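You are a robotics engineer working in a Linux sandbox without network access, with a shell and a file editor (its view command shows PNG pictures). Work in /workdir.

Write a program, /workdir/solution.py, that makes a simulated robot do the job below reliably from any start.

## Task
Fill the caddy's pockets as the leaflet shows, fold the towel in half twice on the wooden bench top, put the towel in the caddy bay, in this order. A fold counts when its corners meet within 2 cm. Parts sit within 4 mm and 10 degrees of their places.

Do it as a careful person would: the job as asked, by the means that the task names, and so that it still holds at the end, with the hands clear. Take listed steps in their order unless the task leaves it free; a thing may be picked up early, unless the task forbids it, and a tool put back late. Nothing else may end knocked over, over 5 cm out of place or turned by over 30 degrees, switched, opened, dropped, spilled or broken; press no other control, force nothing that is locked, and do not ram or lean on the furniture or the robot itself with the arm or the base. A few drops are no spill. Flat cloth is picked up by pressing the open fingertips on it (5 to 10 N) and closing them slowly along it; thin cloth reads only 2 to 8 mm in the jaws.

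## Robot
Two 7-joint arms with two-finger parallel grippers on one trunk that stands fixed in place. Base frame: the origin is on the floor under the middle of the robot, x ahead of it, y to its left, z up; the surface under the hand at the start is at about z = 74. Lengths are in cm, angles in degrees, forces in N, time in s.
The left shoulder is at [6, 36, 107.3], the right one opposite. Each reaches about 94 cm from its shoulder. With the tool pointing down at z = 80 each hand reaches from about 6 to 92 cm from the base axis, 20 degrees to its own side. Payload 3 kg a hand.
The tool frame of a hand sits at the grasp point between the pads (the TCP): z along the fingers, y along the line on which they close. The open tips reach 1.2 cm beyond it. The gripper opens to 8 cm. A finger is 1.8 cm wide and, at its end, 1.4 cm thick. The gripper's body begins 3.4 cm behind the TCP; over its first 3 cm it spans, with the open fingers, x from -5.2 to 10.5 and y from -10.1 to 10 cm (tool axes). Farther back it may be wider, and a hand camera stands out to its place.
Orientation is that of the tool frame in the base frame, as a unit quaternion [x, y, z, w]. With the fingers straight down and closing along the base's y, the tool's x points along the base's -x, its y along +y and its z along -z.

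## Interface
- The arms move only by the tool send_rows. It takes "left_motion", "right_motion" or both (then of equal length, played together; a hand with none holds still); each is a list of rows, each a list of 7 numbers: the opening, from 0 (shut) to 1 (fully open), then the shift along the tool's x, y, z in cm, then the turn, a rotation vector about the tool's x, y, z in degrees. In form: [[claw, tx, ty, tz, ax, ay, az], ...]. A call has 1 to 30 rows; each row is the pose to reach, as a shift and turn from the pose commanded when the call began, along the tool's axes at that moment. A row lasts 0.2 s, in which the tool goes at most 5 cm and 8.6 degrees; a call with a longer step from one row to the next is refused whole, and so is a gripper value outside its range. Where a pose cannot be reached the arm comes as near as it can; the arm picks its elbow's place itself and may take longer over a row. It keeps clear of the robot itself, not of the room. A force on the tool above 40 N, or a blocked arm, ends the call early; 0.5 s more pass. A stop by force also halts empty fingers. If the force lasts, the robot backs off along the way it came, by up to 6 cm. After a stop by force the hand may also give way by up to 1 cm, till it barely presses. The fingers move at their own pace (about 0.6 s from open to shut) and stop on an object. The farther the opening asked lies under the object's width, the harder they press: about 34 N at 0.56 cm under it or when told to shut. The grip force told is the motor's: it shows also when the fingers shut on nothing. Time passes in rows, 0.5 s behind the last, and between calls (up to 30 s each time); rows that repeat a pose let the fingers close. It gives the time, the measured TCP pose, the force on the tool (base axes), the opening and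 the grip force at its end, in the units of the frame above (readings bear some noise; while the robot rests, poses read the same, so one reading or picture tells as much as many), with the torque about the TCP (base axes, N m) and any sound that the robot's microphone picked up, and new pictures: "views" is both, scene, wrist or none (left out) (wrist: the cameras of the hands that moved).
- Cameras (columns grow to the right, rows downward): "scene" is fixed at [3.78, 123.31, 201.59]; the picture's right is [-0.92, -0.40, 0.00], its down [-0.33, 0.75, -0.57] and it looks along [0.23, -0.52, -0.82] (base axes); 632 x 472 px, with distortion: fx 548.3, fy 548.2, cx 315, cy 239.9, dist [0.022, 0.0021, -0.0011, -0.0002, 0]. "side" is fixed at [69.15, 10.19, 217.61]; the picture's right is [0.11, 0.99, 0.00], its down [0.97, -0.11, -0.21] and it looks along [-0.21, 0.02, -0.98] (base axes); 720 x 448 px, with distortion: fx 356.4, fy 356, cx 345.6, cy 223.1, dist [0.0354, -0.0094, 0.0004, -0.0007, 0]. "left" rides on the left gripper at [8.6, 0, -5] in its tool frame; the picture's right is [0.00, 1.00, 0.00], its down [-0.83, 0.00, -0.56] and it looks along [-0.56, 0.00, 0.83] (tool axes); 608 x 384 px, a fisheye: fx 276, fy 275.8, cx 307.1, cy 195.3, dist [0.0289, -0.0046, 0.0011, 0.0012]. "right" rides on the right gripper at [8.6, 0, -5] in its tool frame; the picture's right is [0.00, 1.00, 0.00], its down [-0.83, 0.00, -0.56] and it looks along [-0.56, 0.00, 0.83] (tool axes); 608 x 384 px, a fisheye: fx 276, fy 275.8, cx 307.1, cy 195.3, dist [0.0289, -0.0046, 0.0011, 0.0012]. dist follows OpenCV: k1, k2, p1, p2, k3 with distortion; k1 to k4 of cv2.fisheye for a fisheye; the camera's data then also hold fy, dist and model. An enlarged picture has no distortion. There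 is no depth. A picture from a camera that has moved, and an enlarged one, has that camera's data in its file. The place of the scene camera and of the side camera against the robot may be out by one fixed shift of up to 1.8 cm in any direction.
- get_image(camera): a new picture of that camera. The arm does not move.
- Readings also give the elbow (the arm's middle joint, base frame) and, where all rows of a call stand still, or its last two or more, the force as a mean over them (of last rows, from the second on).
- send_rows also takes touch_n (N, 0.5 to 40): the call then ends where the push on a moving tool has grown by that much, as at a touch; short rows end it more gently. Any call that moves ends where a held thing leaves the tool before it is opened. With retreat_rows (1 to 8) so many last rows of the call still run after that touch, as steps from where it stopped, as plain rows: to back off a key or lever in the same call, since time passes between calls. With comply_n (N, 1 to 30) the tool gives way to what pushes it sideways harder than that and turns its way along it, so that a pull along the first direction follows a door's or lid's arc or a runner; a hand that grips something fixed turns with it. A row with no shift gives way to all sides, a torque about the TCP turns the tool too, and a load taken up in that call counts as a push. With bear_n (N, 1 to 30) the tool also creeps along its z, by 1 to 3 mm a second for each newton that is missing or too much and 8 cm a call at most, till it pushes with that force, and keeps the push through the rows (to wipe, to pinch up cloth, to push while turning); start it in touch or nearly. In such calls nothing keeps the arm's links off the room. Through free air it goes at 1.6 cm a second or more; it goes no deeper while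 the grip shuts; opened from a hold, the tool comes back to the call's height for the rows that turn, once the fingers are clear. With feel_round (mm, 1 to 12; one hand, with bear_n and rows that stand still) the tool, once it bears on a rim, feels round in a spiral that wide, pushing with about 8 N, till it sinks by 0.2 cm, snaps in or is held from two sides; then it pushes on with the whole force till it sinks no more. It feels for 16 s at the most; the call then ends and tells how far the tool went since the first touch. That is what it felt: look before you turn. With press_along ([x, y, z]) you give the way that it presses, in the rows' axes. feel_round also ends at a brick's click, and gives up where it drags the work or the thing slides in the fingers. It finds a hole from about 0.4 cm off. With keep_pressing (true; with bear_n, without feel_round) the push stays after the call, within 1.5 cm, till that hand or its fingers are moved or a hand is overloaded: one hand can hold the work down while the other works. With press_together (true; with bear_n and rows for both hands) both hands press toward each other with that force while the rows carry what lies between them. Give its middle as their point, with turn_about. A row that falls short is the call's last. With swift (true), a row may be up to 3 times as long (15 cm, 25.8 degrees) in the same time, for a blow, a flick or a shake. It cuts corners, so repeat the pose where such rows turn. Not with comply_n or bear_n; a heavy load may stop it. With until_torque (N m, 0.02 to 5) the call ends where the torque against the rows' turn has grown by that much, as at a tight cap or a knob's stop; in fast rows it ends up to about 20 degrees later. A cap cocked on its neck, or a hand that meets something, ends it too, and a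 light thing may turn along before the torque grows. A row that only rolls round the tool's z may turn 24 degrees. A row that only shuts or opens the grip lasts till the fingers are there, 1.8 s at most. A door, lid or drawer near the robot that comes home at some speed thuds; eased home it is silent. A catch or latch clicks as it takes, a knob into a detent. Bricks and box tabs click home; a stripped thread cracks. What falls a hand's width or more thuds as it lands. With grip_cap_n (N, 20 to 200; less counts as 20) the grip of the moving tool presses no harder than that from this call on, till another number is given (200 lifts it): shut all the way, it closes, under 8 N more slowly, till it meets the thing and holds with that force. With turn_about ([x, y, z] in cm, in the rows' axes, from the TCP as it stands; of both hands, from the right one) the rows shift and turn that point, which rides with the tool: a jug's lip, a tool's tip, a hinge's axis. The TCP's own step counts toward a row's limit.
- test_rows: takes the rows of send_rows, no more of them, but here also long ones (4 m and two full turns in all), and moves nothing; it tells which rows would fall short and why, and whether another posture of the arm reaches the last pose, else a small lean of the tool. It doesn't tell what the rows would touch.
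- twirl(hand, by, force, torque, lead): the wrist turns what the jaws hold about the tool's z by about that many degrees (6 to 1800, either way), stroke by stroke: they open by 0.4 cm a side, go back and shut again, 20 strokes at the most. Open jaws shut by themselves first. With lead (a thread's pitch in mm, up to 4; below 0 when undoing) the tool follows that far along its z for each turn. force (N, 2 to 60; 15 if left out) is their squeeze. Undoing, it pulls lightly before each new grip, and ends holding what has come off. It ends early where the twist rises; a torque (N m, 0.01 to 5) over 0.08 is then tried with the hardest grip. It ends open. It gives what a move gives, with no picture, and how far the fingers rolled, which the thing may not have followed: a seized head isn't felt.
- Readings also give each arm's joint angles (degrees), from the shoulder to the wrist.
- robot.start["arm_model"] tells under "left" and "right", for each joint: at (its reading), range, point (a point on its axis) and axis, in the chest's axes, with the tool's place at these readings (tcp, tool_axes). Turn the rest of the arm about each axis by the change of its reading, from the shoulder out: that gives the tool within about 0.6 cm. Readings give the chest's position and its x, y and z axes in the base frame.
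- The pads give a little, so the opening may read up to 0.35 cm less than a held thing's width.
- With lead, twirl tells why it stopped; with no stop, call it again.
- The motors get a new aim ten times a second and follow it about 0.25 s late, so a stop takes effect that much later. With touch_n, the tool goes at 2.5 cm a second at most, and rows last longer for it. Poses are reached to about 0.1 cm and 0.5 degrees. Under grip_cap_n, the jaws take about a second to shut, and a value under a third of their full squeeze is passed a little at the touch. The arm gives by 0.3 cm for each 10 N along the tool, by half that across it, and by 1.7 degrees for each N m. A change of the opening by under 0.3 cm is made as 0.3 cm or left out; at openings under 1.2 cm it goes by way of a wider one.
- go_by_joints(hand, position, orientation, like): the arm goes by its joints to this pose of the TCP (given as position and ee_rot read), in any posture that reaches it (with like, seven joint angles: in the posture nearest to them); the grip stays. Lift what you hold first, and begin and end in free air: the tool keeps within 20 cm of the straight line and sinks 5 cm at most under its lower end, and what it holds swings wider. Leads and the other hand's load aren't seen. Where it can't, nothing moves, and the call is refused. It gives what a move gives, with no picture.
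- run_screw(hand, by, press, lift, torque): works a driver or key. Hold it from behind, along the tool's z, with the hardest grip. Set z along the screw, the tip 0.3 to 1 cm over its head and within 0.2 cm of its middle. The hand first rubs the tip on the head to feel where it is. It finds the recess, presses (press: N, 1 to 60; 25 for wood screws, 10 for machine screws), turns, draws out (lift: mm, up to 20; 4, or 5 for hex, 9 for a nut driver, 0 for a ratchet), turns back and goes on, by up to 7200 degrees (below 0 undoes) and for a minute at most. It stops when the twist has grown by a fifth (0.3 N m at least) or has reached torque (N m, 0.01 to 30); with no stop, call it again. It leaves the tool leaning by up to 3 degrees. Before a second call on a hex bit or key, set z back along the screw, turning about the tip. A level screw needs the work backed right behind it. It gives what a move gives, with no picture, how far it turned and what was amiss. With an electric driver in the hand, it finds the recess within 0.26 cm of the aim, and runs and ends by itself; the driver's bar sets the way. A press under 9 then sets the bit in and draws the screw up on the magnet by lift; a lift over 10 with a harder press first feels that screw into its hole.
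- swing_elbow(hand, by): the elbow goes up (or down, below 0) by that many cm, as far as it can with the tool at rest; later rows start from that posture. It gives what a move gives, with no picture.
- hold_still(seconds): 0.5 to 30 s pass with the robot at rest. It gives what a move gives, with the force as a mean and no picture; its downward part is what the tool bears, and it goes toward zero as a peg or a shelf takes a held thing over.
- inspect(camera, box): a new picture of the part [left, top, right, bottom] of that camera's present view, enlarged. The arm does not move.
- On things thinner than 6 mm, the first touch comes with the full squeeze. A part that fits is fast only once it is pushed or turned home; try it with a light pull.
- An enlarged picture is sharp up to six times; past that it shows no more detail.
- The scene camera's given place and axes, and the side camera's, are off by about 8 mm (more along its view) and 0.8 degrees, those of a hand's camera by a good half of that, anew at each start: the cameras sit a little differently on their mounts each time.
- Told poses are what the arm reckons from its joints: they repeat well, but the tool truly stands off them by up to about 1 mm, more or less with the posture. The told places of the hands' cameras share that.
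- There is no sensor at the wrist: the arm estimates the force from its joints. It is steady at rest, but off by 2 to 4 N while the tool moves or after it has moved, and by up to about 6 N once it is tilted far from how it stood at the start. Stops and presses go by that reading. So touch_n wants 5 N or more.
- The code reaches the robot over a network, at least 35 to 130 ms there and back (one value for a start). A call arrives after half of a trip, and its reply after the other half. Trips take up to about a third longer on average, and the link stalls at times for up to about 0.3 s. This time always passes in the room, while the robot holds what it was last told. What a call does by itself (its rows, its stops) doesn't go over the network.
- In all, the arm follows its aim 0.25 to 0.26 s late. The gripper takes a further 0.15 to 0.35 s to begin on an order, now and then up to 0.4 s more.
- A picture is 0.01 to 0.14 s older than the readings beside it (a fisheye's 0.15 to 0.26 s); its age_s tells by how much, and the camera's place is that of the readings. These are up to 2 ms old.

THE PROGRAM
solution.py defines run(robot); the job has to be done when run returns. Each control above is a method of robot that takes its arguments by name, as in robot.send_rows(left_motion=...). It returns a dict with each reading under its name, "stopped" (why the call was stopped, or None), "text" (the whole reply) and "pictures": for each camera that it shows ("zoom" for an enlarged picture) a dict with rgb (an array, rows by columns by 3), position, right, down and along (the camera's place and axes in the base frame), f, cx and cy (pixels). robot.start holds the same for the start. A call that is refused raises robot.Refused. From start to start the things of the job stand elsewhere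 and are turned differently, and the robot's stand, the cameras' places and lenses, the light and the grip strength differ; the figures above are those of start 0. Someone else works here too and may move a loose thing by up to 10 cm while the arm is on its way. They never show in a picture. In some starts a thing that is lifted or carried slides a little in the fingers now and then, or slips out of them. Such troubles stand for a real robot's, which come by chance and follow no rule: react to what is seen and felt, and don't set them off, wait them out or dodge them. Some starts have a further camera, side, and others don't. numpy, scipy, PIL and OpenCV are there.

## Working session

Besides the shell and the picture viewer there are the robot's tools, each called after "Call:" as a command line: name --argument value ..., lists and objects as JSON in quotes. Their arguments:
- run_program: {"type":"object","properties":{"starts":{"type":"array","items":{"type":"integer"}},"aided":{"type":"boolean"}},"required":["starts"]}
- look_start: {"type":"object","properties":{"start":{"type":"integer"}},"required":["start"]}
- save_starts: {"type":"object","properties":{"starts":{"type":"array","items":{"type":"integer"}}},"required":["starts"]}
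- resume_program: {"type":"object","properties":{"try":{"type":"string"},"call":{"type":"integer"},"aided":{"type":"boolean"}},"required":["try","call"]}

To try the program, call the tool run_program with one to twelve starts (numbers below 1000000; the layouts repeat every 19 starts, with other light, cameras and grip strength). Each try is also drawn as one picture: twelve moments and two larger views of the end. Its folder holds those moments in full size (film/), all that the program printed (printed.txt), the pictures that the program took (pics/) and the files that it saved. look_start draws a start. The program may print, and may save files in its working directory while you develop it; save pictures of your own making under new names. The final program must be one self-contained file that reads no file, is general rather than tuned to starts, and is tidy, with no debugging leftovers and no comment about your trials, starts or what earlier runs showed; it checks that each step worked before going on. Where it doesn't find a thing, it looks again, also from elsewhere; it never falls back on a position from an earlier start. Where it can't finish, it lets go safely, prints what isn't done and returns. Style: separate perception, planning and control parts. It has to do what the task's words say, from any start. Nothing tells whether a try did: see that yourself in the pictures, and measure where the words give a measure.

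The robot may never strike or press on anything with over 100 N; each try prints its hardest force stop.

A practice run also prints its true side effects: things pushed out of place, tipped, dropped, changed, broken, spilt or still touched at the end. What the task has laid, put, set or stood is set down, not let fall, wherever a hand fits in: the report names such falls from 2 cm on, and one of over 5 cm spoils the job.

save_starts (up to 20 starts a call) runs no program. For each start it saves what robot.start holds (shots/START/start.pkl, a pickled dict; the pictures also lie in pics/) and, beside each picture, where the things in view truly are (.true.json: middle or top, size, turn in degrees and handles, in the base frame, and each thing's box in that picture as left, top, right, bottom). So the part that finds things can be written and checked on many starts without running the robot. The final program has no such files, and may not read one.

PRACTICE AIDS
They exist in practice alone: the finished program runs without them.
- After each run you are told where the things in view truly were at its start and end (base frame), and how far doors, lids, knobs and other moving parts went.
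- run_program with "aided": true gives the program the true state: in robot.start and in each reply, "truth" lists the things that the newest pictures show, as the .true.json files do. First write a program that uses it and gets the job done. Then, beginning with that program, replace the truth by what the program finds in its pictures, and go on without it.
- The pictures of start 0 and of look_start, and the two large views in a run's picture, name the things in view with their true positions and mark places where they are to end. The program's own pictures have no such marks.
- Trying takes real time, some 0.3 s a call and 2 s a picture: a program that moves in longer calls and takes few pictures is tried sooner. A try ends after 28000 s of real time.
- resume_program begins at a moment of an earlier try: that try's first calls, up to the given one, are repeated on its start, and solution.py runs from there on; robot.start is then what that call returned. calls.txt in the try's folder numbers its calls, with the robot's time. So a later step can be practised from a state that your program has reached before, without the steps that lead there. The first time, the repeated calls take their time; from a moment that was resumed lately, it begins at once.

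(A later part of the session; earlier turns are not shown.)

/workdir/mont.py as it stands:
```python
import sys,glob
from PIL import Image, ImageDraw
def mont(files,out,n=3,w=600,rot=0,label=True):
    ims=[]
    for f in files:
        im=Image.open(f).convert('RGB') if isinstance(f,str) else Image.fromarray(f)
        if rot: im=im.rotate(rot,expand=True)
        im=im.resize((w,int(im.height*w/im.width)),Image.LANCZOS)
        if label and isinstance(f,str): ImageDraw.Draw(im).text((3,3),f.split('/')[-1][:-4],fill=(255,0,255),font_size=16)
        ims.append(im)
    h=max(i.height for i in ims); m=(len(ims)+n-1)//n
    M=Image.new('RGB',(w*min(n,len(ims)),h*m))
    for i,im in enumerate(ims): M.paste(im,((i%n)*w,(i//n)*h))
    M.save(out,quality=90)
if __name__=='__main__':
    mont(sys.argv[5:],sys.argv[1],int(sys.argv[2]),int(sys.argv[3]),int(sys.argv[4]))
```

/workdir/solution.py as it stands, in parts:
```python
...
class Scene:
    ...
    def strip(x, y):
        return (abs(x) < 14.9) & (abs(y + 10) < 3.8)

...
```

View /workdir/v/m.png

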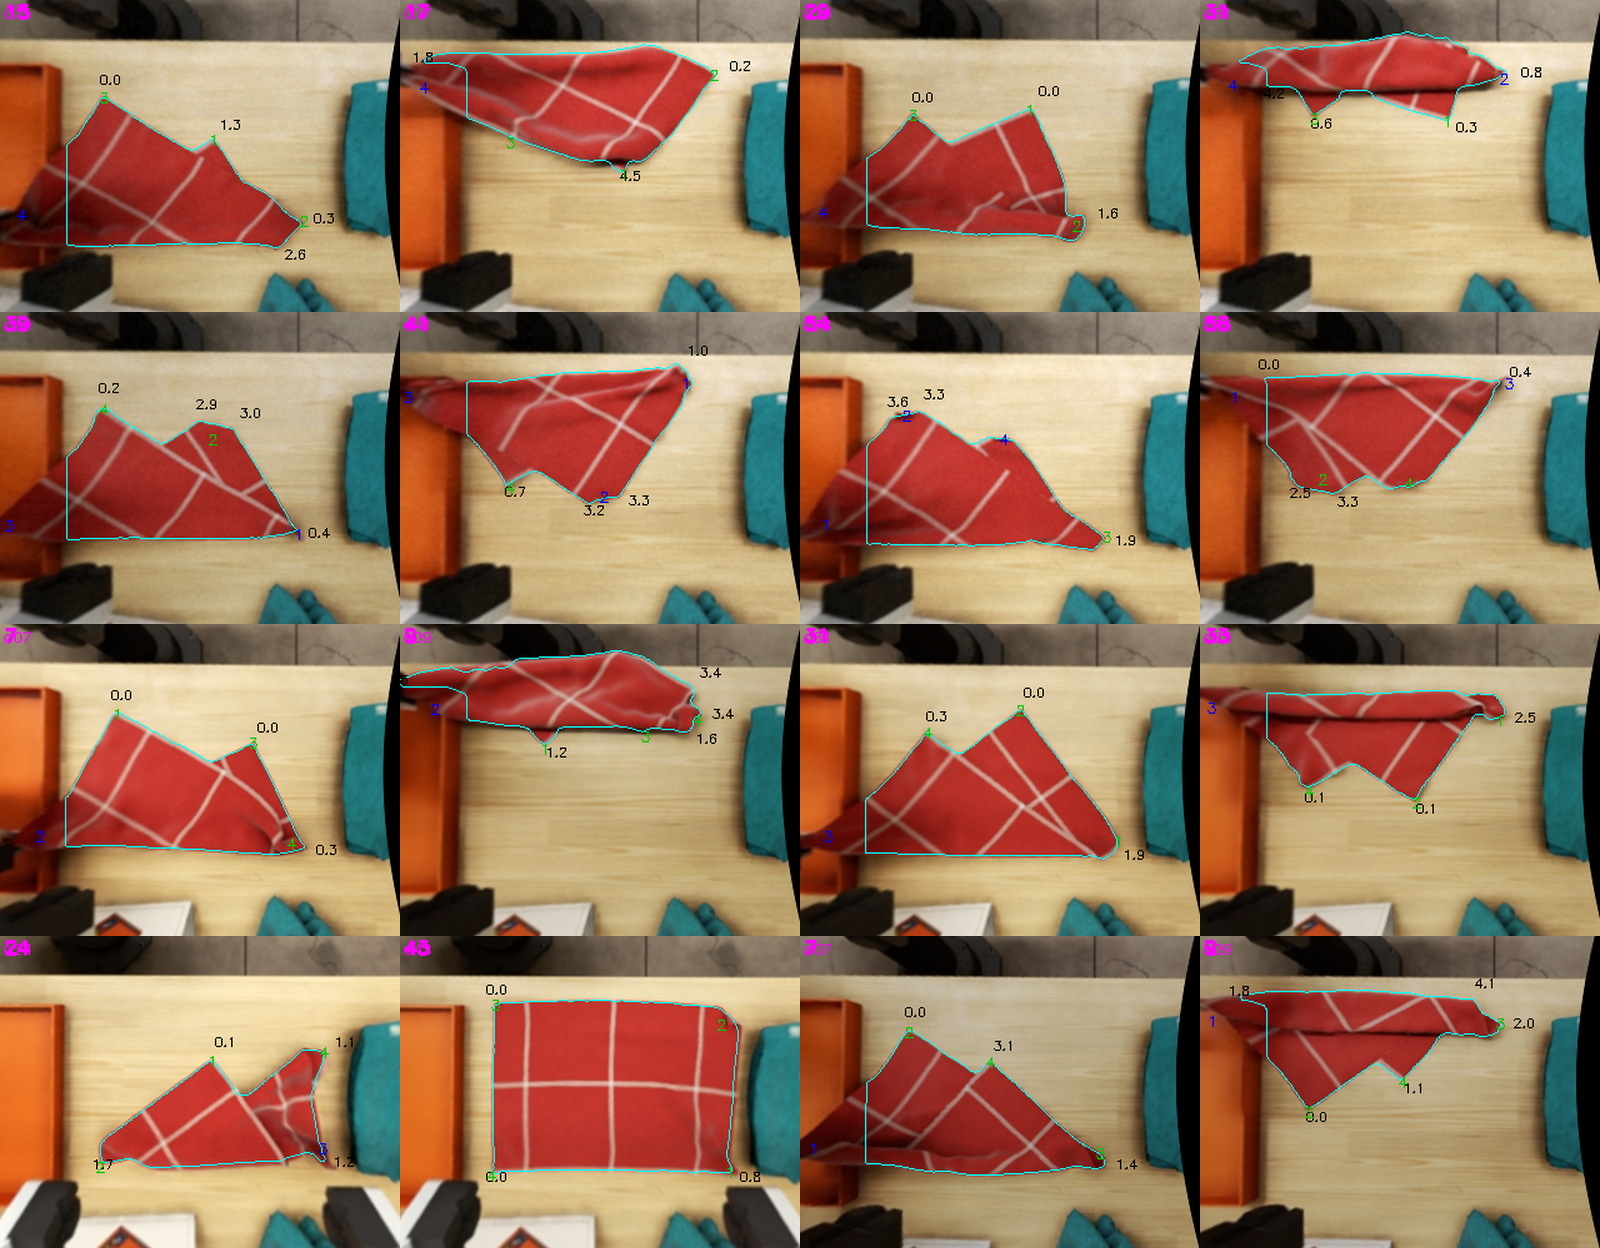

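```bash
cd /workdir && ls runs | sed 's/_start.*//' | sort -u | tail -15 | tr '\n' ' '; ls runs/099_start* -d; ls runs/097_start*/ | head -30; ls *.py | tr '\n' ' '; for r in 094 095 096 097 098 099 100; do echo "#### $r"; python lh.py $r $(ls -d runs/${r}_start* | sed 's/.*start//') 2>/dev/null | cut -c1-200 | grep -v "^==" | head -30; done
```

```text
087 088 089 090 091 092 093 094 095 096 097 098 099 100 101 runs/099_start57
runs/099_start58
runs/099_start59
runs/099_start60
runs/099_start61
runs/099_start63
runs/099_start64
runs/099_start65
runs/099_start66
runs/099_start67
runs/099_start68
runs/099_start71
calls.txt
film
film.png
log.txt
pics
printed.txt
solution.py
build.py cam.py crop.py dev.py e1.py e2.py e3.py e4.py ed.py ex.py kin.py lf.py lg.py lh.py mont.py r_d1.py r_d2.py r_run.py r_t1.py r_t2.py r_t3.py r_x.py solution.py t1.py t10.py t11.py t12.py t13.py t14.py t15.py t16.py t17.py t18.py t19.py t2.py t20.py t21.py t22.py t23.py t24.py t25.py t26.py t27.py t28.py t29.py t3.py t30.py t31.py t32.py t33.py t34.py t35.py t36.py t4.py t5.py t6.py t7.py t8.py t9.py tab.py tw.py #### 094

  #0 round 44.6  !  52.2 stopped in row 6 (left hand): the force on the tool passed its limit at 40 N (the re L(40,30)w0.24 R(49,26)w0.24 SPAN 38.7 3.1 #6 choice 2 L(38,54)w0.19 SPAN 34.7 4.7 
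  #8 round 140.1  L(48,36)w0.3 R(33,23)w0.24 SPAN 43.8 3.7 #15 choice 2 L(46,52)w0.24 SPAN 32.6 5.8 
  #17 round 243.6  L(43,39)w0.35 ! put down left 
  #21 round 289.2  L(43,33)w0.46 ! put down left 
  #27 round 341.2  L(48,59)w0.3 ! put down left 
  #32 round 397.2  L(54,61)w0.76 ! put down left 
  #37 round 447.2  L(51,62)w0.43 ! put down left 
  #40 round 493.3  L(40,49)w0.32 ! put down left 
  #46 round 542.9  L(42,55)w0.43 !  SHORT [[9.04,29.39]] [<[36.67 33.37 89.45] yaw -145.0 z [0. 0. -1.]>] 24.0,97.2,-16.6,48. !  SHORT [[17.48,40.63]] [<[36.02 35.92 89.45] yaw -133.8 z [0. 0. -1.]>] 
  #54 round 604.8  L(48,57)w0.35 !  SHORT [[4.43,26.15]] [<[37.9 29.9 89.45] yaw -6.5 z [-0. 0. -1.]>] 19.7,53.2,57.7,87.2,-4 !  SHORT [[14.41,76.76]] [<[38.39 32.34 89.45] yaw -176.0 z [0. 0. -1.]>] 
  #0 round 46.1  L(42,39)w0.23 R(34,26)w0.82 SPAN 34.4 3.0 #4 choice 0 
  #5 round 114.3  L(58,60)w0.31 R(41,36)w0.66 SPAN 32.2 4.7 #13 choice 0 
  #14 round 189.8  L(59,63)w0.7 ! put down left 
  #21 round 245.1  L(54,38)w0.74 ! put down left 
  #27 round 295.6  L(47,61)w0.82 ! put down left 
  #32 round 345.1  L(51,33)w0.35 R(37,26)w0.27 SPAN 32.6 5.5 #36 choice 0 
  #37 round 413.4  L(44,65)w0.7 R(48,26)w0.59 SPAN 40.8 3.9 #44 choice 0 
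  #45 round 486.1  L(56,64)w0.43 R(43,28)w0.82 SPAN 40.5 3.4 #54 choice 0 
  #55 round 567.1  L(64,63)w0.66 R(34,24)w0.31 SPAN 33.9 4.8 #60 choice 0 
  #61 round 634.2 E R(38,25)w0.27 L(41,63)w0.2 SPAN 38.4 3.7 ! STUCK time cap 
  #0 round 49.2  !  58.0 stopped in row 11 (left hand): the force on the tool passed its limit at 40 N (the r L(38,31)w0.28 R(32,32)w0.25 SPAN 34.2 6.3 #8 choice 0 
  #9 round 133.3 E 
  SPREAD 133.3 taut False #9 
  #0 round 44.4  L(61,40)w0.48 R(39,27)w0.62 SPAN 32.9 3.5 #5 choice 0 
  #6 round 114.5  L(40,59)w0.25 R(42,27)w0.23 SPAN 35.4 2.5 #13 choice 0 
  #14 round 187.9 E R(36,26)w0.33 L(34,65)w0.2 SPAN 36.3 3.0 
  #17 round 236.9 E L(61,64)w0.23 R(33,18)w0.65 SPAN 44.2 5.5 #22 choice 2 L(43,55)w0.25 SPAN 35.5 5.8 
  #24 round 332.6  L(42,58)w0.23 R(35,25)w0.29 SPAN 33.1 5.0 #27 choice 0 
  #28 round 400.1 E 
#### 095

#### 096

  #0 round 47.9  !  55.4 stopped in row 7 (left hand): the force on the tool passed its limit at 40 N (the re L(40,31)w0.24 #5T0.52 Rair0.19 len41.3 [1.4,0.1,-1.2] !  SHORT [[14.24,13.49],[3.96,29.44]
  #7 round 108.7  L(54,39)w0.22 #12T0.16 Rair0.24 len42.8 [2.3,0.2,0.5] !  SHORT [[24.23,22.85],[4.73,49.63]] [<[38.96 64.07 108.] yaw 90.0 z [-0. -0. -1.]>,<[38.96 !  SHORT [[9.45,48.32]] [<[40.17 22
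  #14 round 165.0  L(45,32)w0.78 #19T0.91 #23T0.28 Rair0.19 len36.5 [2.3,0.7,3.3] #28T0.34 Lair0.19 len38.1 [2.1,0.1,-0.7] #33T0.89 #37T1.32 #41T0.3 Rair0.19 len38.2 [2.8,-0.6,-1.9] SPAN 45.7 2.9 ! ST
  #0 round 47.8  L(42,39)w0.23 #5T0.32 Rair0.2 len40.7 [1.9,-0.0,1.7] !  SHORT [[16.68,16.43],[3.0,37.92]] [<[38.89 61.99 108.] yaw 90.0 z [0. -0. -1.]>,<[38.89 2 !  SHORT [[9.47,36.83]] [<[38.23 21.5
  #7 round 105.9  L(52,63)w0.59 #12T1.87 #16T0.22 !  SHORT [[4.25,0.24]] [<[49.4 23.8 104.13] yaw 110.0 z [-0.34 0.93 0.17]>] 63.6,-98.7,-93.2 Rair8.0 len38.8 [1.5,-0.2,-0.7] !  SHORT [[10.83,0.24]] [
  #36 round 225.2  L(46,28)w0.31 #41T0.99 #45T1.0 #49T0.81 #53T0.94 #57T1.03 #61T0.94 ! put down left ! STUCK time cap 
  #0 round 46.9  L(62,41)w0.73 #5T0.07 Rair0.25 len34.1 [2.0,0.1,1.4] #10T0.24 Lair0.28 len38.7 [2.0,0.1,-0.0] #15T1.01 #19T0.18 Rair0.2 len38.8 [1.8,0.1,-0.5] #24T0.08 Lair0.2 len40.3 [2.3,0.0,0.6] S
  #27 round 208.4  L(41,48)w0.25 #32T0.57 Rair0.2 len39.7 [2.5,-0.3,-1.1] !  SHORT [[17.33,17.41],[3.18,40.39]] [<[38.86 60.97 108.] yaw 90.0 z [-0. -0. -1.]>,<[38.86 !  SHORT [[9.5,39.07]] [<[38.53 2
  #34 round 264.8  L(43,62)w0.76 #39T0.27 Rair0.2 len37.5 [1.4,0.0,-1.2] #44T2.13 #48T0.29 Lair0.2 len41.8 [1.2,-0.0,-2.9] SPAN 45.8 0.3 ! STUCK time cap 
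  #0 round 47.7  !  55.5 stopped in row 7 (left hand): the force on the tool passed its limit at 40 N (the re L(42,27)w0.25 #5T0.11 Rair0.15 len43.2 [1.0,-0.0,-1.3] !  SHORT [[14.87,14.13],[4.27,28.16
  #7 round 110.5  L(52,27)w0.19 #12T0.16 Rair0.19 len41.4 [1.8,0.1,-0.5] !  SHORT [[16.97,15.94],[3.12,34.53]] [<[38.96 62.64 108.] yaw 90.0 z [-0. -0. -1.]>,<[38.96 !  SHORT [[9.52,33.33]] [<[38.19 2
  #14 round 170.3  L(54,63)w0.78 #19T0.27 Rair0.19 len31.7 [1.4,0.1,-0.5] #24T0.28 Lair0.0 len40.5 [0.6,-0.6,-2.6] #29T0.28 Lair0.0 len40.4 [0.7,-0.6,-2.0] #34T0.17 Lair0.19 len40.8 [0.6,-1.1,-2.2] SP
  #0 round 48.3  L(57,46)w0.58 #5T2.04 #9T0.1 Rair0.19 len41.8 [0.9,0.0,-0.6] !  SHORT [[13.49,14.93],[4.64,29.51]] [<[38.88 63.17 108.] yaw 90.0 z [0. -0. -1.]>,<[38.88  !  SHORT [[9.48,28.79]] [<[39
  #11 round 122.9 E !  SHORT [[22.51,6.46]] [<[38.25 33.25 89.45] yaw -73.9 z [-0. 0. -1.]>] 1 | right_joint ang 
  #12 round 136.0 E R(36,33)w0.72 L(53,61)w0.29 SPAN 35.0 3.4 
  #15 round 193.4 E R(36,38)w0.26 L(60,68)w0.18 SPAN 36.1 3.1 
  SPREAD 244.6 #18 
  #0 round 45.6  L(40,30)w0.2 #5T0.2 Rair0.16 len42.3 [1.3,-0.0,0.8] !  SHORT [[10.9,10.31],[3.67,26.98]] [<[39.1 63.7 108.] yaw 90.0 z [0. -0. -1.]>,<[39.1 23.3 !  SHORT [[9.51,26.42]] [<[37.19 19.7 
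  #7 round 108.3  L(58,34)w0.4 #12T0.13 Rair0.16 len37.0 [-1.2,-1.0,-0.5] #17T0.24 Lair0.16 len42.2 [0.9,0.1,-1.8] SPAN 46.2 0.6 #19 choice 1 L(40,46)w0.2 SPAN 37.1 4.2 
  SPREAD 226.9 #21 
  #0 round 49.1  L(61,28)w0.75 #5T0.28 Rair0.27 len29.6 [1.0,0.0,-2.1] #10T0.68 #14T0.09 Lair0.24 len39.3 [0.8,0.9,-1.4] SPAN 45.7 0.3 #16 choice 1 !  166.2 stopped in row 8 (left hand): the force on 
  SPREAD 196.7 #18 
  #0 round 45.8  L(54,40)w0.65 #5T1.67 #9T0.14 Rair0.19 len29.3 [1.5,0.1,-1.5] #14T0.25 Lair0.19 len39.4 [2.4,-0.2,-1.7] SPAN 45.9 1.6 #16 choice 0 
  #17 round 156.0  L(40,58)w0.19 #22T0.41 Rair0.19 len43.1 [0.6,-1.3,-1.5] !  SHORT [[39.17,32.69],[12.96,61.02]] [<[38.92 74.37 108.] yaw 90.0 z [0. -0. -1.]>,<[38.92 !  SHORT [[9.42,57.39]] [<[44.07
  #24 round 213.2  L(50,72)w0.23 #29T0.32 Rair0.19 len41.8 [1.0,-1.3,-1.5] !  SHORT [[49.97,42.17],[11.57,83.51]] [<[38.92 73. 108.] yaw 90.0 z [0. -0. -1.]>,<[38.92 3 !  SHORT [[9.54,67.86]] [<[42.75
  #31 round 272.6  L(38,53)w1.1 #36T0.14 Rair0.23 len31.7 [1.8,0.1,0.9] #41T1.27 #45T1.56 #49T1.98 #53T1.72 #57T2.15 ! put down right ! STUCK time cap 
  #0 round 49.1  L(52,53)w0.25 #5T0.21 Rair0.17 len43.1 [1.3,0.0,1.5] !  SHORT [[11.12,10.3],[3.74,26.29]] [<[39.07 64.44 108.] yaw 90.0 z [-0. -0. -1.]>,<[39.07  !  SHORT [[9.45,25.1]] [<[37.35 19.58
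  #7 round 112.5  L(42,33)w0.25 #12T0.58 Rair0.22 len42.6 [0.4,0.0,-0.1] !  SHORT [[11.0,10.46],[3.76,27.12]] [<[39. 63.83 108.] yaw 90.0 z [0. -0. -1.]>,<[39. 23.22 !  SHORT [[9.43,25.87]] [<[37.57 1
  #14 round 169.7  L(51,61)w0.39 #19T0.2 Rair0.25 len35.5 [-0.3,-0.2,-2.5] #24T0.25 Lair0.25 len38.6 [0.4,-0.1,-0.9] #29T0.26 Rair0.17 len39.6 [0.2,0.0,-0.2] !  SHORT [[12.7,13.16],[3.88,27.73]] [<[38
#### 097

#### 098

#### 099

  #0 round 47.9  L(40,31)w0.24 #5T0.2 Rair0.19 len41.4 [1.5,-0.0,-0.7] SPAN 45.6 1.4 #7 choice 1 L(41,47)w0.22 SPAN 37.5 5.5 
  SPREAD 148.1 #9 
  #0 round 45.5  L(42,39)w0.23 #5T0.29 Rair0.2 len40.9 [1.5,-0.0,-0.6] SPAN 45.2 2.3 #7 choice 1 L(41,47)w0.23 SPAN 38.2 5.3 
  SPREAD 147.7 #9 
  #0 round 46.6  L(62,41)w0.84 #5T0.08 Rair0.25 len33.6 [1.5,0.0,-0.5] #10T0.24 Lair0.2 len39.8 [1.7,-0.0,0.1] SPAN 45.5 0.1 #12 choice 1 L(39,45)w0.25 SPAN 35.8 2.9 
  SPREAD 181.3 #14 
  #0 round 48.1  L(42,27)w0.22 #5T0.19 Rair0.15 len42.8 [1.0,0.1,-1.3] SPAN 44.3 2.8 #7 choice 0 L(61,60)w0.81 SPAN 43.6 3.6 #9 choice 1 L(46,51)w0.22 SPAN 35.3 2.5 
  SPREAD 177.7 #11 
  #0 round 48.7  L(57,47)w0.58 #5T0.99 #9T0.23 Rair0.18 len41.2 [0.8,0.0,0.1] SPAN 43.0 2.5 #11 choice 0 L(61,62)w0.3 SPAN 45.7 1.4 #13 choice 1 L(45,51)w0.22 SPAN 38.5 3.1 
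  SPREAD 199.7 #15 
  #0 round 47.5  L(38,31)w0.25 #5T0.19 Rair0.17 len42.4 [0.9,-0.0,-1.3] SPAN 45.1 2.8 #7 choice 0 L(62,60)w0.25 SPAN 44.1 2.5 #9 choice 1 L(48,51)w0.22 SPAN 36.6 2.5 
  SPREAD 182.7 #11 
  #0 round 46.6  L(60,40)w0.38 #5T0.27 Rair0.25 len35.0 [1.9,0.1,1.5] #10T0.53 Lair0.18 len41.7 [1.1,0.5,-2.0] SPAN 45.9 -1.7 #12 choice 0 L(61,61)w1.35 SPAN 45.5 2.7 #14 choice 1 L(50,48)w0.3 SPAN 36
  SPREAD 209.4 #16 
  #0 round 47.4  L(61,27)w0.81 #5T0.14 Rair0.21 len32.9 [3.4,0.7,1.4] #10T0.37 Lair0.21 len39.3 [2.3,0.1,0.3] SPAN 46.1 2.7 #12 choice 1 L(40,33)w0.27 SPAN 33.9 3.1 
  SPREAD 181.1 #14 
  #0 round 46.7  L(54,40)w1.1 #5T0.21 Rair0.19 len34.3 [2.3,0.0,0.6] #10T0.37 Lair0.19 len40.3 [2.6,-0.1,-0.9] SPAN 45.9 1.5 #12 choice 0 L(61,69)w0.3 SPAN 45.0 2.7 #14 choice 1 L(48,57)w0.23 SPAN 37.
  SPREAD 209.6 #16 
  #0 round 47.1  L(52,53)w0.42 #5T0.24 Rair0.2 len42.1 [2.3,0.1,1.3] SPAN 46.2 2.4 #7 choice 0 L(61,57)w0.42 SPAN 42.9 3.8 #9 choice 1 L(50,48)w0.25 SPAN 37.5 6.9 
  #11 round 180.1 E R(61,27)w0.31 L(62,64)w0.25 SPAN 38.8 4.9 
  #14 round 233.4 E R(34,27)w0.28 L(34,64)w0.31 SPAN 37.4 2.9 
  SPREAD 284.2 #17 
  #0 round 46.4  L(62,48)w0.53 #5T0.26 Rair0.19 len42.4 [1.8,0.0,-0.7] SPAN 44.0 2.9 #7 choice 1 L(44,49)w0.2 SPAN 37.4 6.6 
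  SPREAD 152.3 #9 
  #0 round 48.8  L(44,27)w0.22 #5T0.12 Rair0.19 len41.3 [1.0,0.1,-0.7] SPAN 45.5 0.6 #7 choice 0 L(62,50)w0.27 SPAN 45.3 2.1 #9 choice 1 L(47,38)w0.22 SPAN 37.0 4.3 
  SPREAD 182.1 #11 
#### 100

  #0 round 46.9  L(40,31)w0.22 #5T0.12 Rair0.19 len42.9 [0.7,-0.0,-1.9] SPAN 45.5 1.7 #7 choice 0 L(60,60)w0.43 SPAN 45.4 1.0 #9 choice 1 L(55,49)w0.19 SPAN 37.2 3.3 
  SPREAD 179.5 #11 REDO 
  #14 round 294.7  L(38,57)w0.41 #18T0.08 Rair0.24 len35.7 [0.8,-10.4,5.7] #23T0.2 Lair0.27 len35.9 [1.7,0.1,0.3] #28T0.17 Rair0.0 len35.0 [-1.2,-10.9,1.8] #33T0.15 Rair1.24 len35.4 [-0.7,-8.7,6.0] #3
  #45 round 502.9  L(49,36)w0.43 #50T0.04 Rair0.24 len37.1 [1.4,0.0,0.1] #55T0.12 Lair0.19 len40.8 [0.9,0.1,-1.6] SPAN 46.2 0.1 ! STUCK time cap 
  #0 round 46.8  L(62,41)w0.42 #5T0.12 Rair0.2 len34.3 [0.9,0.1,-2.0] #10T0.09 Lair0.25 len40.8 [1.7,0.1,-0.1] SPAN 45.1 -1.0 #12 choice 1 L(39,49)w0.22 SPAN 37.7 5.6 
  SPREAD 176.2 #14 
  #0 round 47.9  L(40,30)w0.24 #5T0.96 #9T0.28 Rair0.2 len42.6 [1.4,0.1,1.3] SPAN 45.2 2.6 #11 choice 0 L(61,60)w0.2 SPAN 43.9 2.6 #13 choice 1 L(52,51)w0.28 SPAN 38.0 4.8 
  SPREAD 202.1 #15 REDO 
  #18 round 303.8  L(34,59)w0.44 #23T0.15 Rair0.24 len37.3 [0.9,-7.5,7.0] #28T0.42 Lair0.24 len34.9 [1.2,0.1,-1.3] #33T0.04 Rair0.28 len35.5 [-3.2,8.7,1.5] #38T- #42T0.43 Lair0.32 len35.0 [0.6,0.1,-0.
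  #0 round 45.5  L(60,40)w0.65 #5T0.55 Rair0.2 len31.4 [2.6,0.1,1.4] #10T0.2 Lair0.26 len37.4 [2.2,0.1,0.4] #15T0.82 #19T0.69 Rair0.2 len38.9 [1.9,-0.1,-1.1] SPAN 45.9 1.1 #21 choice 1 !  187.5 stoppe
  SPREAD 221.0 #23 
  #0 round 48.2  L(62,27)w0.69 #5T0.03 Rair0.24 len36.9 [1.0,0.4,-1.9] #10T0.12 Lair0.18 len39.8 [1.2,-0.5,-1.9] SPAN 45.5 0.3 #12 choice 0 L(61,51)w0.33 SPAN 45.7 3.8 #14 choice 1 L(54,37)w0.3 SPAN 3
  SPREAD 214.6 #16 
  #0 round 48.0  L(54,40)w0.72 #5T0.43 Rair0.19 len33.8 [2.9,-0.1,-0.4] #10T0.06 Lair0.19 len40.1 [1.0,-0.0,-1.0] SPAN 45.8 1.6 #12 choice 0 L(62,69)w0.76 SPAN 44.8 4.6 #14 choice 1 L(53,56)w0.23 SPAN
  SPREAD 215.8 #16 REDO 
  #19 round 315.2  L(39,70)w0.53 #23T0.11 Rair0.19 len38.2 [0.9,-0.1,-1.9] SPAN 45.5 2.4 #25 choice 1 L(40,57)w0.27 SPAN 35.7 2.8 
  #27 round 421.7 E !  SHORT [[1.12,0.41]] [<[34.11 40.47 89.45] yaw -99.0 z [0.03 0.08 -1.]>] p_force: 0.1 | ri 
  #28 round 437.8 E R(32,41)w0.27 L(35,77)w0.27 SPAN 36.8 4.8 
  #31 round 485.3  L(32,38)w0.65 #36T0.31 Rair0.19 len41.6 [2.6,0.7,2.3] SPAN 45.7 1.4 ! STUCK time cap 
  #0 round 47.1  L(52,53)w0.39 #5T0.27 Rair0.2 len42.8 [1.0,0.0,-0.8] SPAN 45.5 2.1 #7 choice 0 L(59,61)w0.22 SPAN 46.0 2.3 #9 choice 1 L(57,47)w0.2 SPAN 37.2 2.5 
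  SPREAD 181.7 #11 REDO 
  #13 round 234.8 E L(39,62)w0.39 #17T0.14 Rair0.2 len36.2 [0.3,0.1,-1.1] #22T0.41 Lair0.2 len40.5 [2.0,0.7,0.6] SPAN 46.0 0.7 #24 choice 0 L(61,61)w0.28 SPAN 45.7 0.1 #26 choice 1 L(56,47)w0.25 SPAN 
  SPREAD 397.5 #28 
  #0 round 49.2  L(37,31)w0.25 #5T0.18 Rair0.19 len40.0 [2.1,0.0,-0.2] SPAN 45.7 2.0 #7 choice 1 L(41,46)w0.23 SPAN 36.1 3.3 
  SPREAD 151.0 #9 
  #0 round 48.2  !  56.9 stopped in row 8 (left hand): the force on the tool passed its limit at 40 N (the re L(39,33)w0.23 #5T0.54 Rair0.0 len43.2 [1.9,-1.5,2.6] #10T0.54 Rair0.2 len42.3 [1.7,0.1,-0.
  #15 round 182.6  L(43,50)w0.47 #20T0.65 Rair0.2 len28.7 [2.2,-0.2,-0.8] #25T0.25 Lair0.2 len40.5 [1.6,0.1,-1.1] SPAN 45.9 1.1 #27 choice 0 L(61,59)w0.2 SPAN 45.7 3.6 ! STUCK time cap 
  #0 round 46.4  !  54.1 stopped in row 9 (left hand): the force on the tool passed its limit at 40 N (the re L(43,35)w0.27 #5T0.41 Rair0.19 len42.9 [1.3,0.1,-1.4] SPAN 45.5 -0.3 #7 choice 0 L(62,58)w
  SPREAD 182.1 #11 
```

```bash
cd /workdir && cat > t37.py <<'E'
import re,glob,sys
from mont import mont
first=[];second=[]
for run in ('099','100','101'):
    for d in sorted(glob.glob(f'runs/{run}_start*')):
        last=None;k=0
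        for l in open(d+'/log.txt'):
            m=re.match(r'#(\d+) ',l)
            if m: last=int(m.group(1))
            if l.startswith('round'): k=0
            if l.startswith('choice'):
                (first if k==0 else second).append((d,last,l.strip()!='choice []')); k+=1
print(len(first),sum(x[2] for x in first),len(second),sum(x[2] for x in second))
for run in ('099','100','101'): print(run,[(int(d[-2:]),n,ok) for d,n,ok in second if run in d])
import pickle; pickle.dump((first,second),open('v/choices.pkl','wb'))
F=[f'{d}/o{n:02d}.png' for d,n,ok in first if not ok]
print(len(F)); mont(F[:36],'v/m.png',6,290,label=False)
F=[f'{d}/o{n:02d}.png' for d,n,ok in second]
mont(F[:36],'v/m2.png',6,290,label=False)
E
python t37.py; python lh.py 101 76 77 79 81 82 84 85 89 90 94 | cut -c1-240; diff <(sed -n '/^OVER_THE_EDGE/,/^class Folding/p' runs/099_start57/solution.py) <(sed -n '/^OVER_THE_EDGE/,/^class Folding/p' runs/101_start80/solution.py) | cut -c1-200
```

```text
0 0 0 0
099 []
100 []
101 []
0

== 76 prep 
  #0 round 295.5  L(40,31)w0.23 #5T0.9 #9T0.25 Rair0.2 len40.9 [1.8,-0.0,-0.9] SPAN 45.1 1.1 #11 choice 1 L(41,48)w0.2 SPAN 36.3 2.5 
  SPREAD 408.0 #13 REDO 
  #16 round 526.1  L(43,55)w0.2 #20T0.36 Rair0.2 len34.3 [2.2,0.1,0.8] #25T0.27 Lair0.2 len40.4 [1.7,-0.1,-0.4] SPAN 46.0 -0.6 #27 choice 1 !  625.6 stopped in row 7 (left hand): the force on the tool passed its limit at 40 N (the r L(38,47
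  #29 round 655.0 E R(40,27)w0.26 L(37,66)w0.2 SPAN 35.0 2.9 
  SPREAD 703.4 #32 
== 77 prep 
  #0 round 603.4  !  611.5 stopped in row 11 (left hand): the force on the tool passed its limit at 40 N (the  L(42,39)w0.28 #5T0.18 Rair0.19 len39.8 [1.8,-0.1,-0.5] SPAN 45.5 2.4 #7 choice 1 L(41,47)w0.25 SPAN 37.6 5.0 
  #9 round 707.1 E R(35,27)w0.19 L(34,65)w0.34 SPAN 35.0 4.2 
  SPREAD 760.6 #12 
== 79 prep 
  #0 round 327.6  !  334.6 stopped in row 6 (left hand): the force on the tool passed its limit at 40 N (the r L(42,27)w0.33 #5T0.07 Rair0.57 len40.5 [1.0,-0.4,2.0] !  378.3 stopped in row 1 (right hand): the held thing left the tool; the c
  #7 round 400.9  L(39,27)w0.31 #12T0.14 Rair0.22 len37.4 [1.3,-1.1,0.6] #17T0.03 Lair0.2 len39.6 [-0.9,0.1,-0.4] SPAN 45.2 0.2 #19 choice 1 L(38,44)w0.22 SPAN 36.4 7.0 
  SPREAD 537.4 #21 
== 81 prep 
  #0 round 271.4  L(40,29)w0.24 #5T0.1 Rair0.24 len42.5 [1.0,-0.1,-0.7] SPAN 45.1 2.2 #7 choice 0 L(62,61)w0.41 SPAN 46.2 2.5 #9 choice 1 L(54,47)w0.26 SPAN 38.2 6.9 
  SPREAD 416.6 #11 REDO 
  #17 round 644.7  L(46,12)w0.24 #21T0.06 Rair0.22 len32.2 [1.0,0.0,-2.3] #26T0.49 Lair0.19 len39.5 [1.9,-0.0,0.2] SPAN 45.2 -0.3 #28 choice 0 L(59,63)w0.31 SPAN 45.0 0.7 #30 choice 1 L(55,48)w0.19 SPAN 36.4 4.7 
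  SPREAD 814.5 #32 
== 82 prep 
  #0 round 378.0  L(37,30)w0.2 #5T0.43 Rair0.13 len42.4 [0.9,0.6,-1.7] SPAN 33.0 2.6 
  #7 round 439.6 E R(34,38)w0.2 L(58,66)w0.76 SPAN 33.4 5.1 
  SPREAD 488.6 #10 
== 84 prep 
  #0 round 232.2  L(61,27)w0.59 #5T0.17 Rair0.18 len29.3 [2.6,0.1,1.6] #10T0.18 Lair0.22 len40.9 [0.9,0.1,-0.9] SPAN 45.0 0.5 #12 choice 1 !  336.8 stopped in row 9 (left hand): the force on the tool passed its limit at 40 N (the r L(39,40)
  SPREAD 371.7 #14 REDO 
  #17 round 495.0  L(48,46)w0.26 #21T0.29 Rair0.18 len28.6 [1.1,-1.8,-2.2] #26T0.21 Lair0.18 len37.5 [0.9,-0.0,0.2] SPAN 46.1 1.7 #28 choice 0 L(60,48)w0.67 SPAN 42.8 2.6 #30 choice 1 L(56,41)w0.22 SPAN 36.8 4.5 
  #32 round 661.9 E R(37,16)w0.26 L(33,53)w0.3 SPAN 35.2 3.1 
  SPREAD 710.2 #35 
== 85 prep 
  #0 round 373.6  L(43,38)w0.21 #5T0.92 #9T0.12 Rair0.17 len36.9 [1.4,0.1,-1.0] #14T0.36 Lair0.21 len40.1 [-0.2,-0.0,-0.1] SPAN 45.7 0.5 #16 choice 0 L(61,70)w0.53 SPAN 45.3 1.5 #18 choice 1 L(53,58)w0.21 SPAN 36.2 3.4 
  #20 round 561.1  L(54,36)w0.24 #25T0.22 Rair0.21 len42.1 [-0.6,-0.1,1.0] SPAN 44.9 2.6 #27 choice 0 L(58,70)w0.21 SPAN 44.2 2.5 #29 choice 1 L(55,58)w0.66 SPAN 37.7 4.5 
  #31 round 706.0  L(62,73)w0.35 #36T0.65 Rair0.17 len40.0 [2.5,0.1,0.9] SPAN 44.3 3.4 #38 choice 1 L(42,59)w0.24 SPAN 35.7 6.0 
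  #40 round 811.8 E R(36,39)w0.53 L(35,76)w0.21 SPAN 35.7 3.7 
  SPREAD 864.0 #43 
== 89 prep 
  #0 round 282.4  !  291.1 stopped in row 7 (left hand): the force on the tool passed its limit at 40 N (the r L(39,33)w0.23 #5T0.45 Rair0.19 len40.3 [2.0,0.1,-0.1] SPAN 45.8 2.6 #7 choice 1 L(41,46)w0.19 SPAN 35.3 2.7 
  SPREAD 382.4 #9 REDO 
  #16 round 617.9  L(46,12)w0.23 #20T0.06 Rair0.19 len31.8 [2.0,-0.0,2.2] #25T0.08 Lair0.19 len41.0 [2.0,0.1,-0.3] SPAN 45.2 -1.3 #27 choice 0 L(61,62)w0.46 SPAN 45.6 0.9 #29 choice 1 L(56,45)w0.3 SPAN 36.0 5.0 
  #31 round 779.9 E R(33,31)w0.3 L(35,68)w0.27 SPAN 34.0 4.1 
  #34 round 829.5 E R(37,25)w0.42 L(37,62)w0.23 SPAN 34.3 2.8 ! STUCK time cap ! RESULT ['the towel does not lie neatly folded in the bay'] 874.3 
== 90 prep 
  #0 round 268.2  L(44,27)w0.24 #5T0.48 Rair0.19 len41.9 [1.6,-0.0,-1.1] SPAN 46.0 2.6 #7 choice 0 L(60,51)w0.22 SPAN 45.2 3.5 #9 choice 1 L(55,37)w0.22 SPAN 37.4 4.4 
  SPREAD 399.0 #11 
== 94 prep 
  #0 round 323.1  L(41,51)w0.29 #5T0.39 Rair0.25 len42.4 [1.8,0.0,1.9] SPAN 45.2 2.3 #7 choice 0 L(61,62)w0.38 SPAN 45.3 3.3 #9 choice 0 
  #10 round 439.7  L(52,31)w0.29 #15T0.06 Rair0.19 len42.1 [-0.6,0.1,-0.2] SPAN 44.9 3.3 #17 choice 1 L(38,50)w0.23 SPAN 39.0 5.3 
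  #19 round 541.0 E R(37,26)w0.27 L(34,63)w0.23 SPAN 40.7 6.4 
  SPREAD 590.5 #22 
2c2
< BACK_AGAIN = ((27, 32, 0), (27, 24, 0), (19, 11, 0), (2.5, 2, 0))
---
> BACK_AGAIN = ((27, 32, 0), (27, 25, 0), (19, 13, 0), (7, 2.5, 0))
84c84
<         for attempt in range(6):
---
>         for attempt in range(5):
94c94
<             if length > 38 or attempt > 3:
---
>             if length > 38 or hand == 'left' or attempt > 2:Traceback (most recent call last):
  File "/workdir/t37.py", line 17, in <module>
    print(len(F)); mont(F[:36],'v/m.png',6,290,label=False)
                   ~~~~^^^^^^^^^^^^^^^^^^^^^^^^^^^^^^^^^^^^
  File "/workdir/mont.py", line 11, in mont
    h=max(i.height for i in ims); m=(len(ims)+n-1)//n
ValueError: max() iterable argument is empty
```

View /workdir/v/m.png

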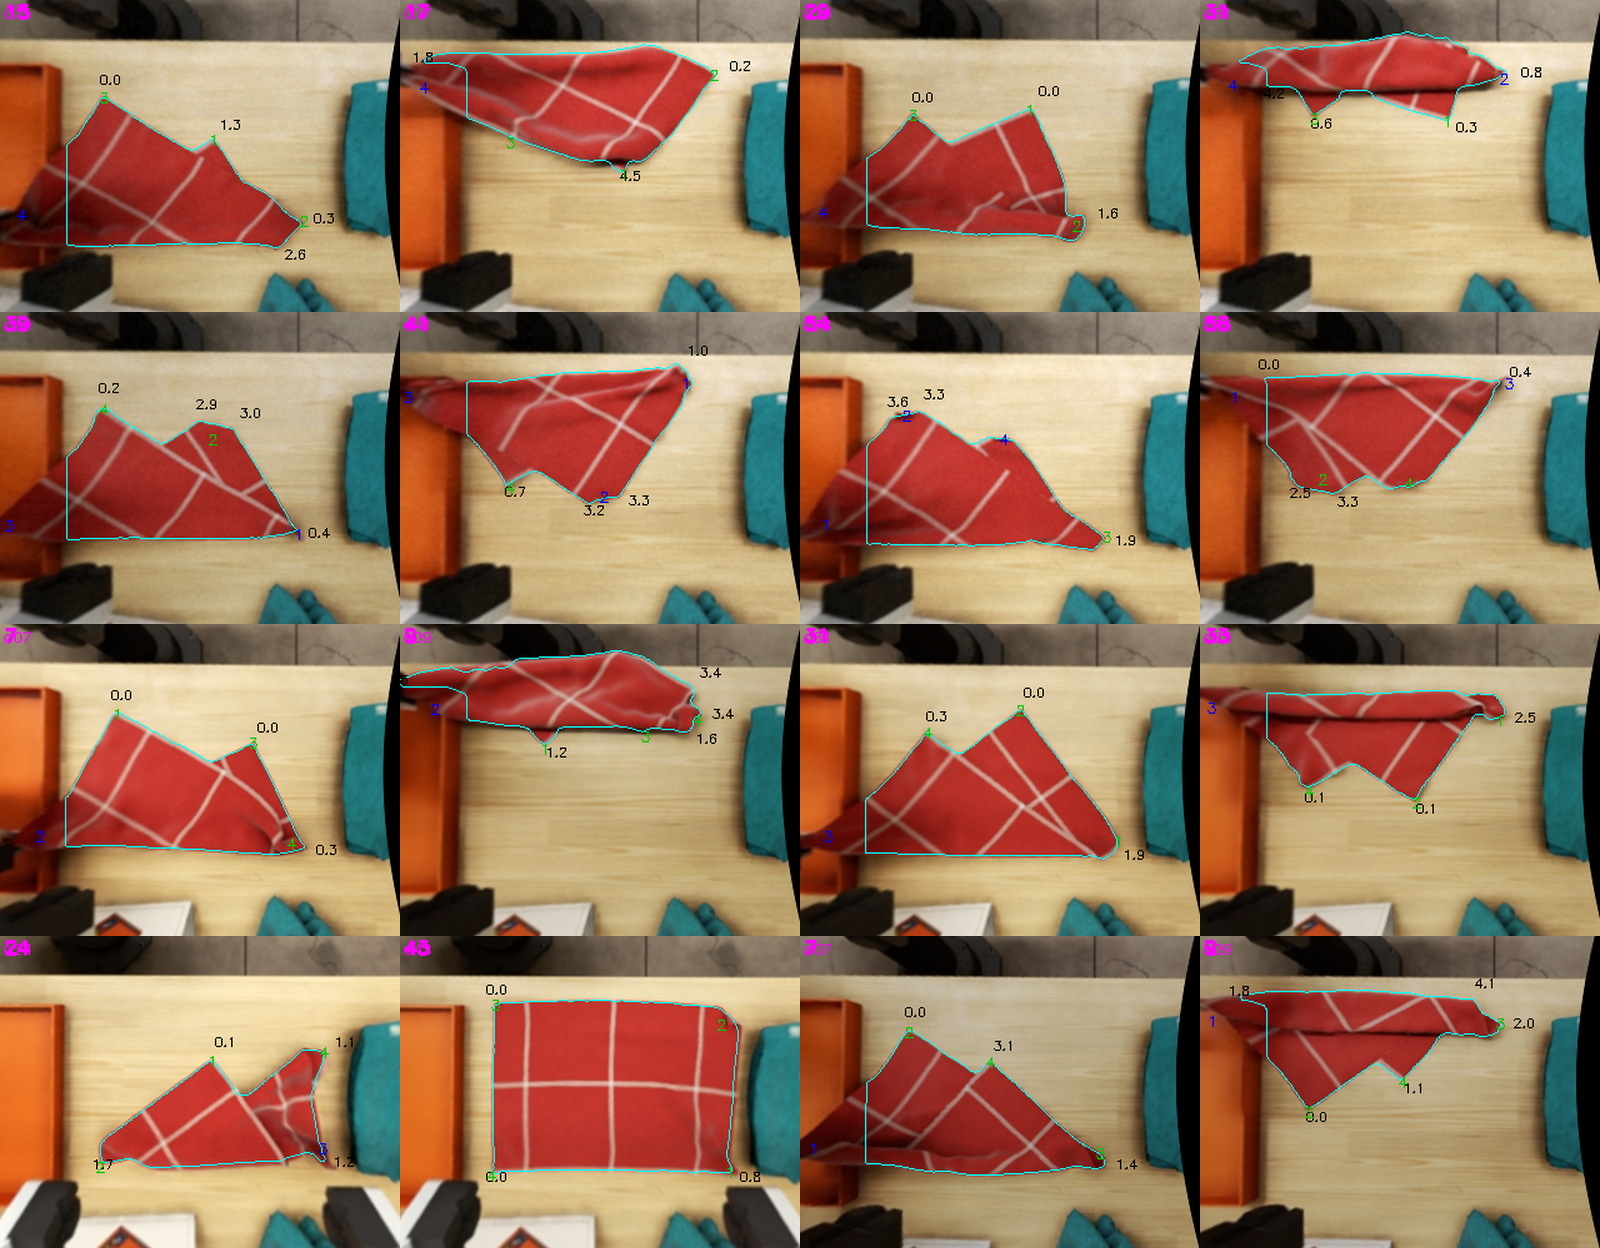

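View /workdir/v/m2.png

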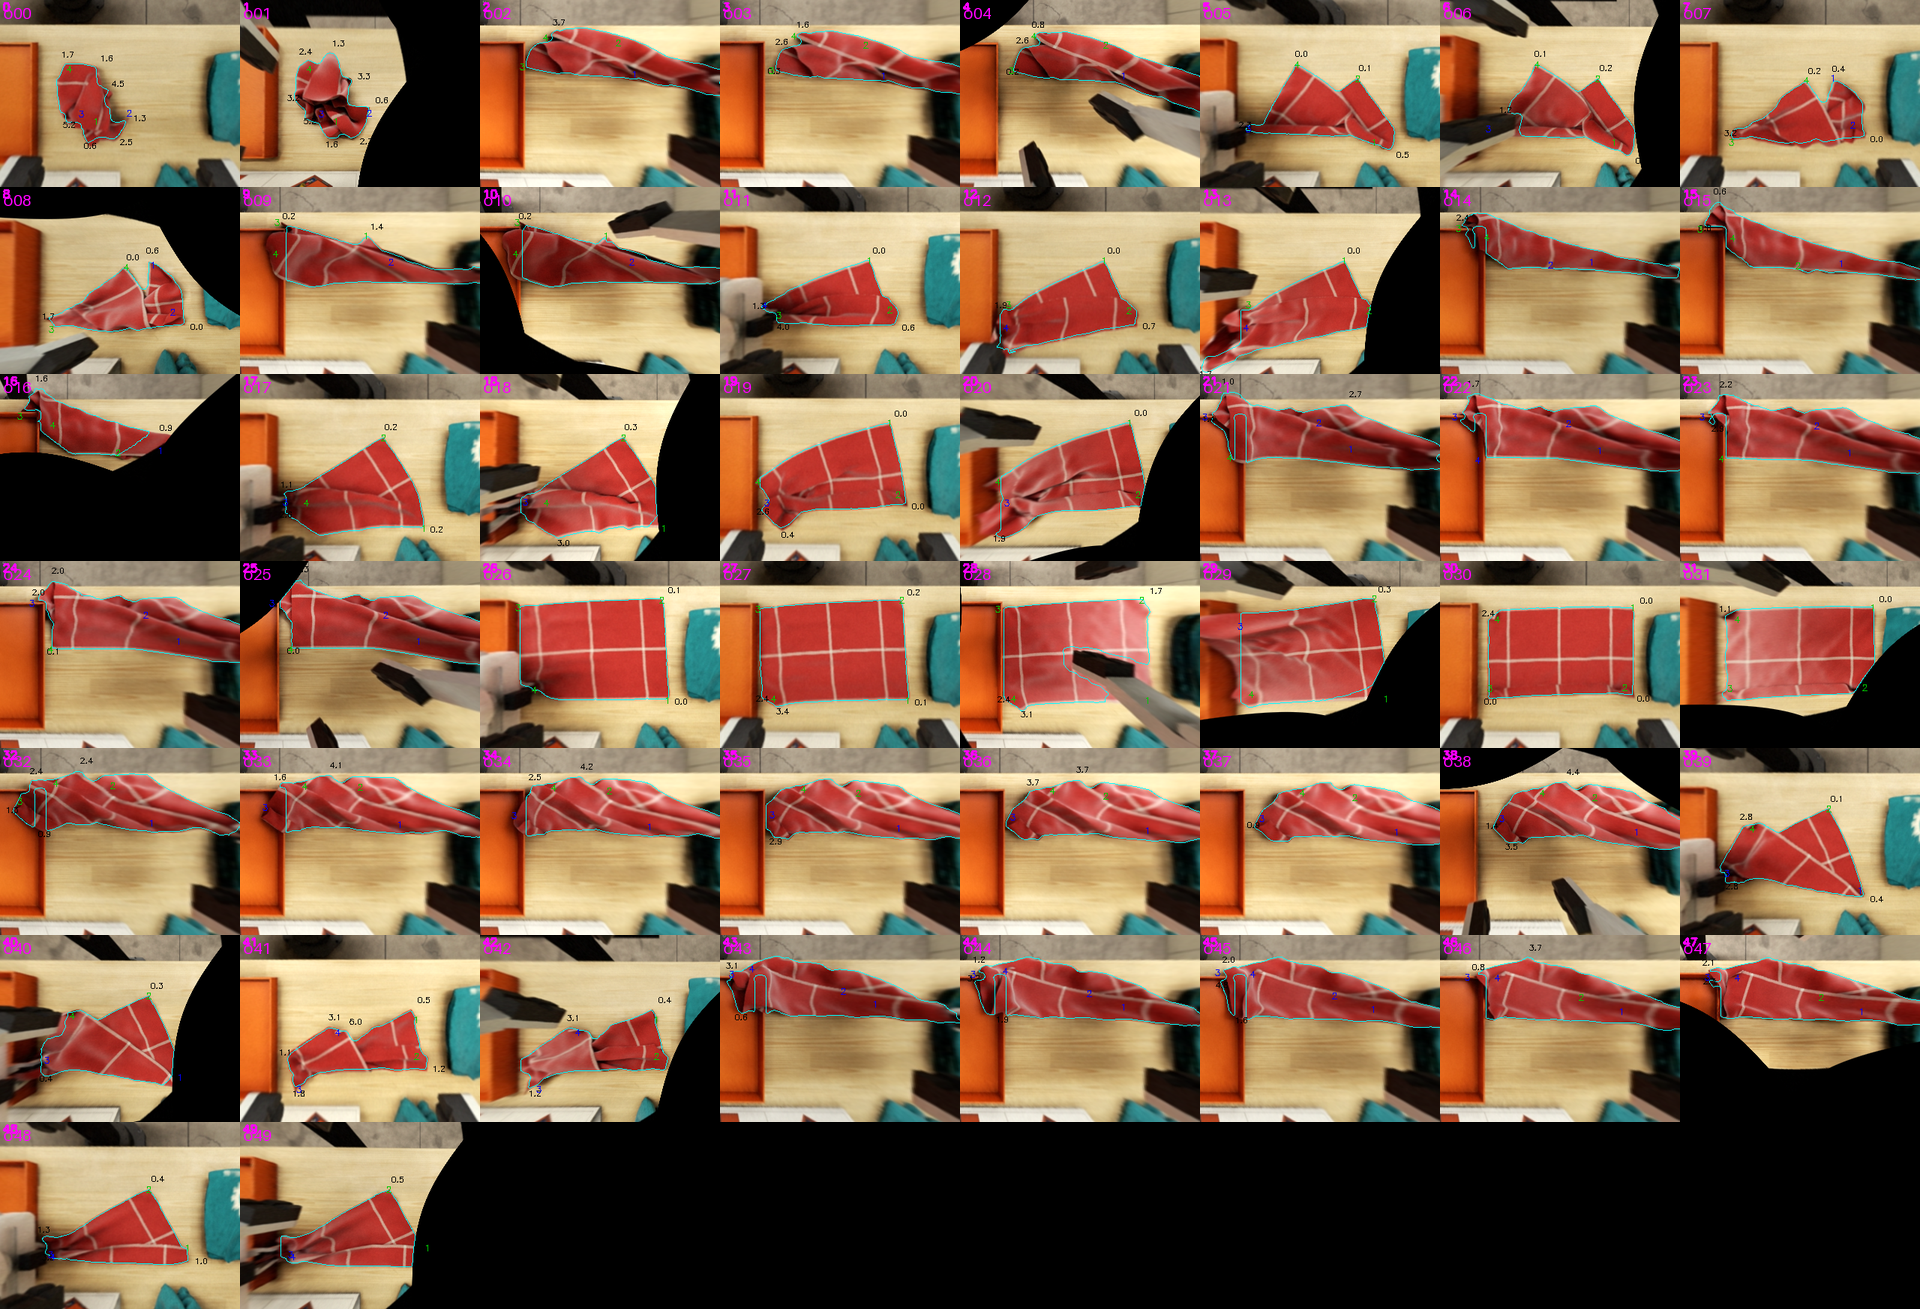

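```bash
cd /workdir && grep -n -m3 "choice" runs/101_start80/log.txt | cut -c1-100; grep -m2 "#15" runs/101_start80/log.txt | cut -c1-60; sed -i "s/        for l in open(d+'\/log.txt'):/        for l in open(d+'\/log.txt'):\n            l=l.strip()/" t37.py; cat lh.py | head -12
```

```text
175:[1047] choice []
180:[1179] choice []
201:[1465] choice []
[1047] #15 505.5 [[46.1, 47.1, 74.1], [59.2, 61.6, 75.2], [3
import sys,re
run=sys.argv[1]
for s in sys.argv[2:]:
    print('\n==',s,end=' '); on=False; last=''
    for l in open(f'runs/{run}_start{s}/log.txt'):
        l=re.sub(r'^\[\d+\] ','',l.rstrip()).replace('np.float64','').replace(', ',',')
        l=re.sub(r' +',' ',l).replace('[ ','[').replace(' ]',']')
        if l.startswith(('prepared','REDO')): on=True; print(l[:4],end=' '); continue
        if l.startswith('SPREAD'): on=False; print('\n ',l,last,end=' ')
        if not on: continue
        if l.startswith('#'): last=l.split()[0]
        elif l.startswith('round'): print('\n ',last,'round',l.split()[1],'E' if '(' in l else '',end=' ')
```

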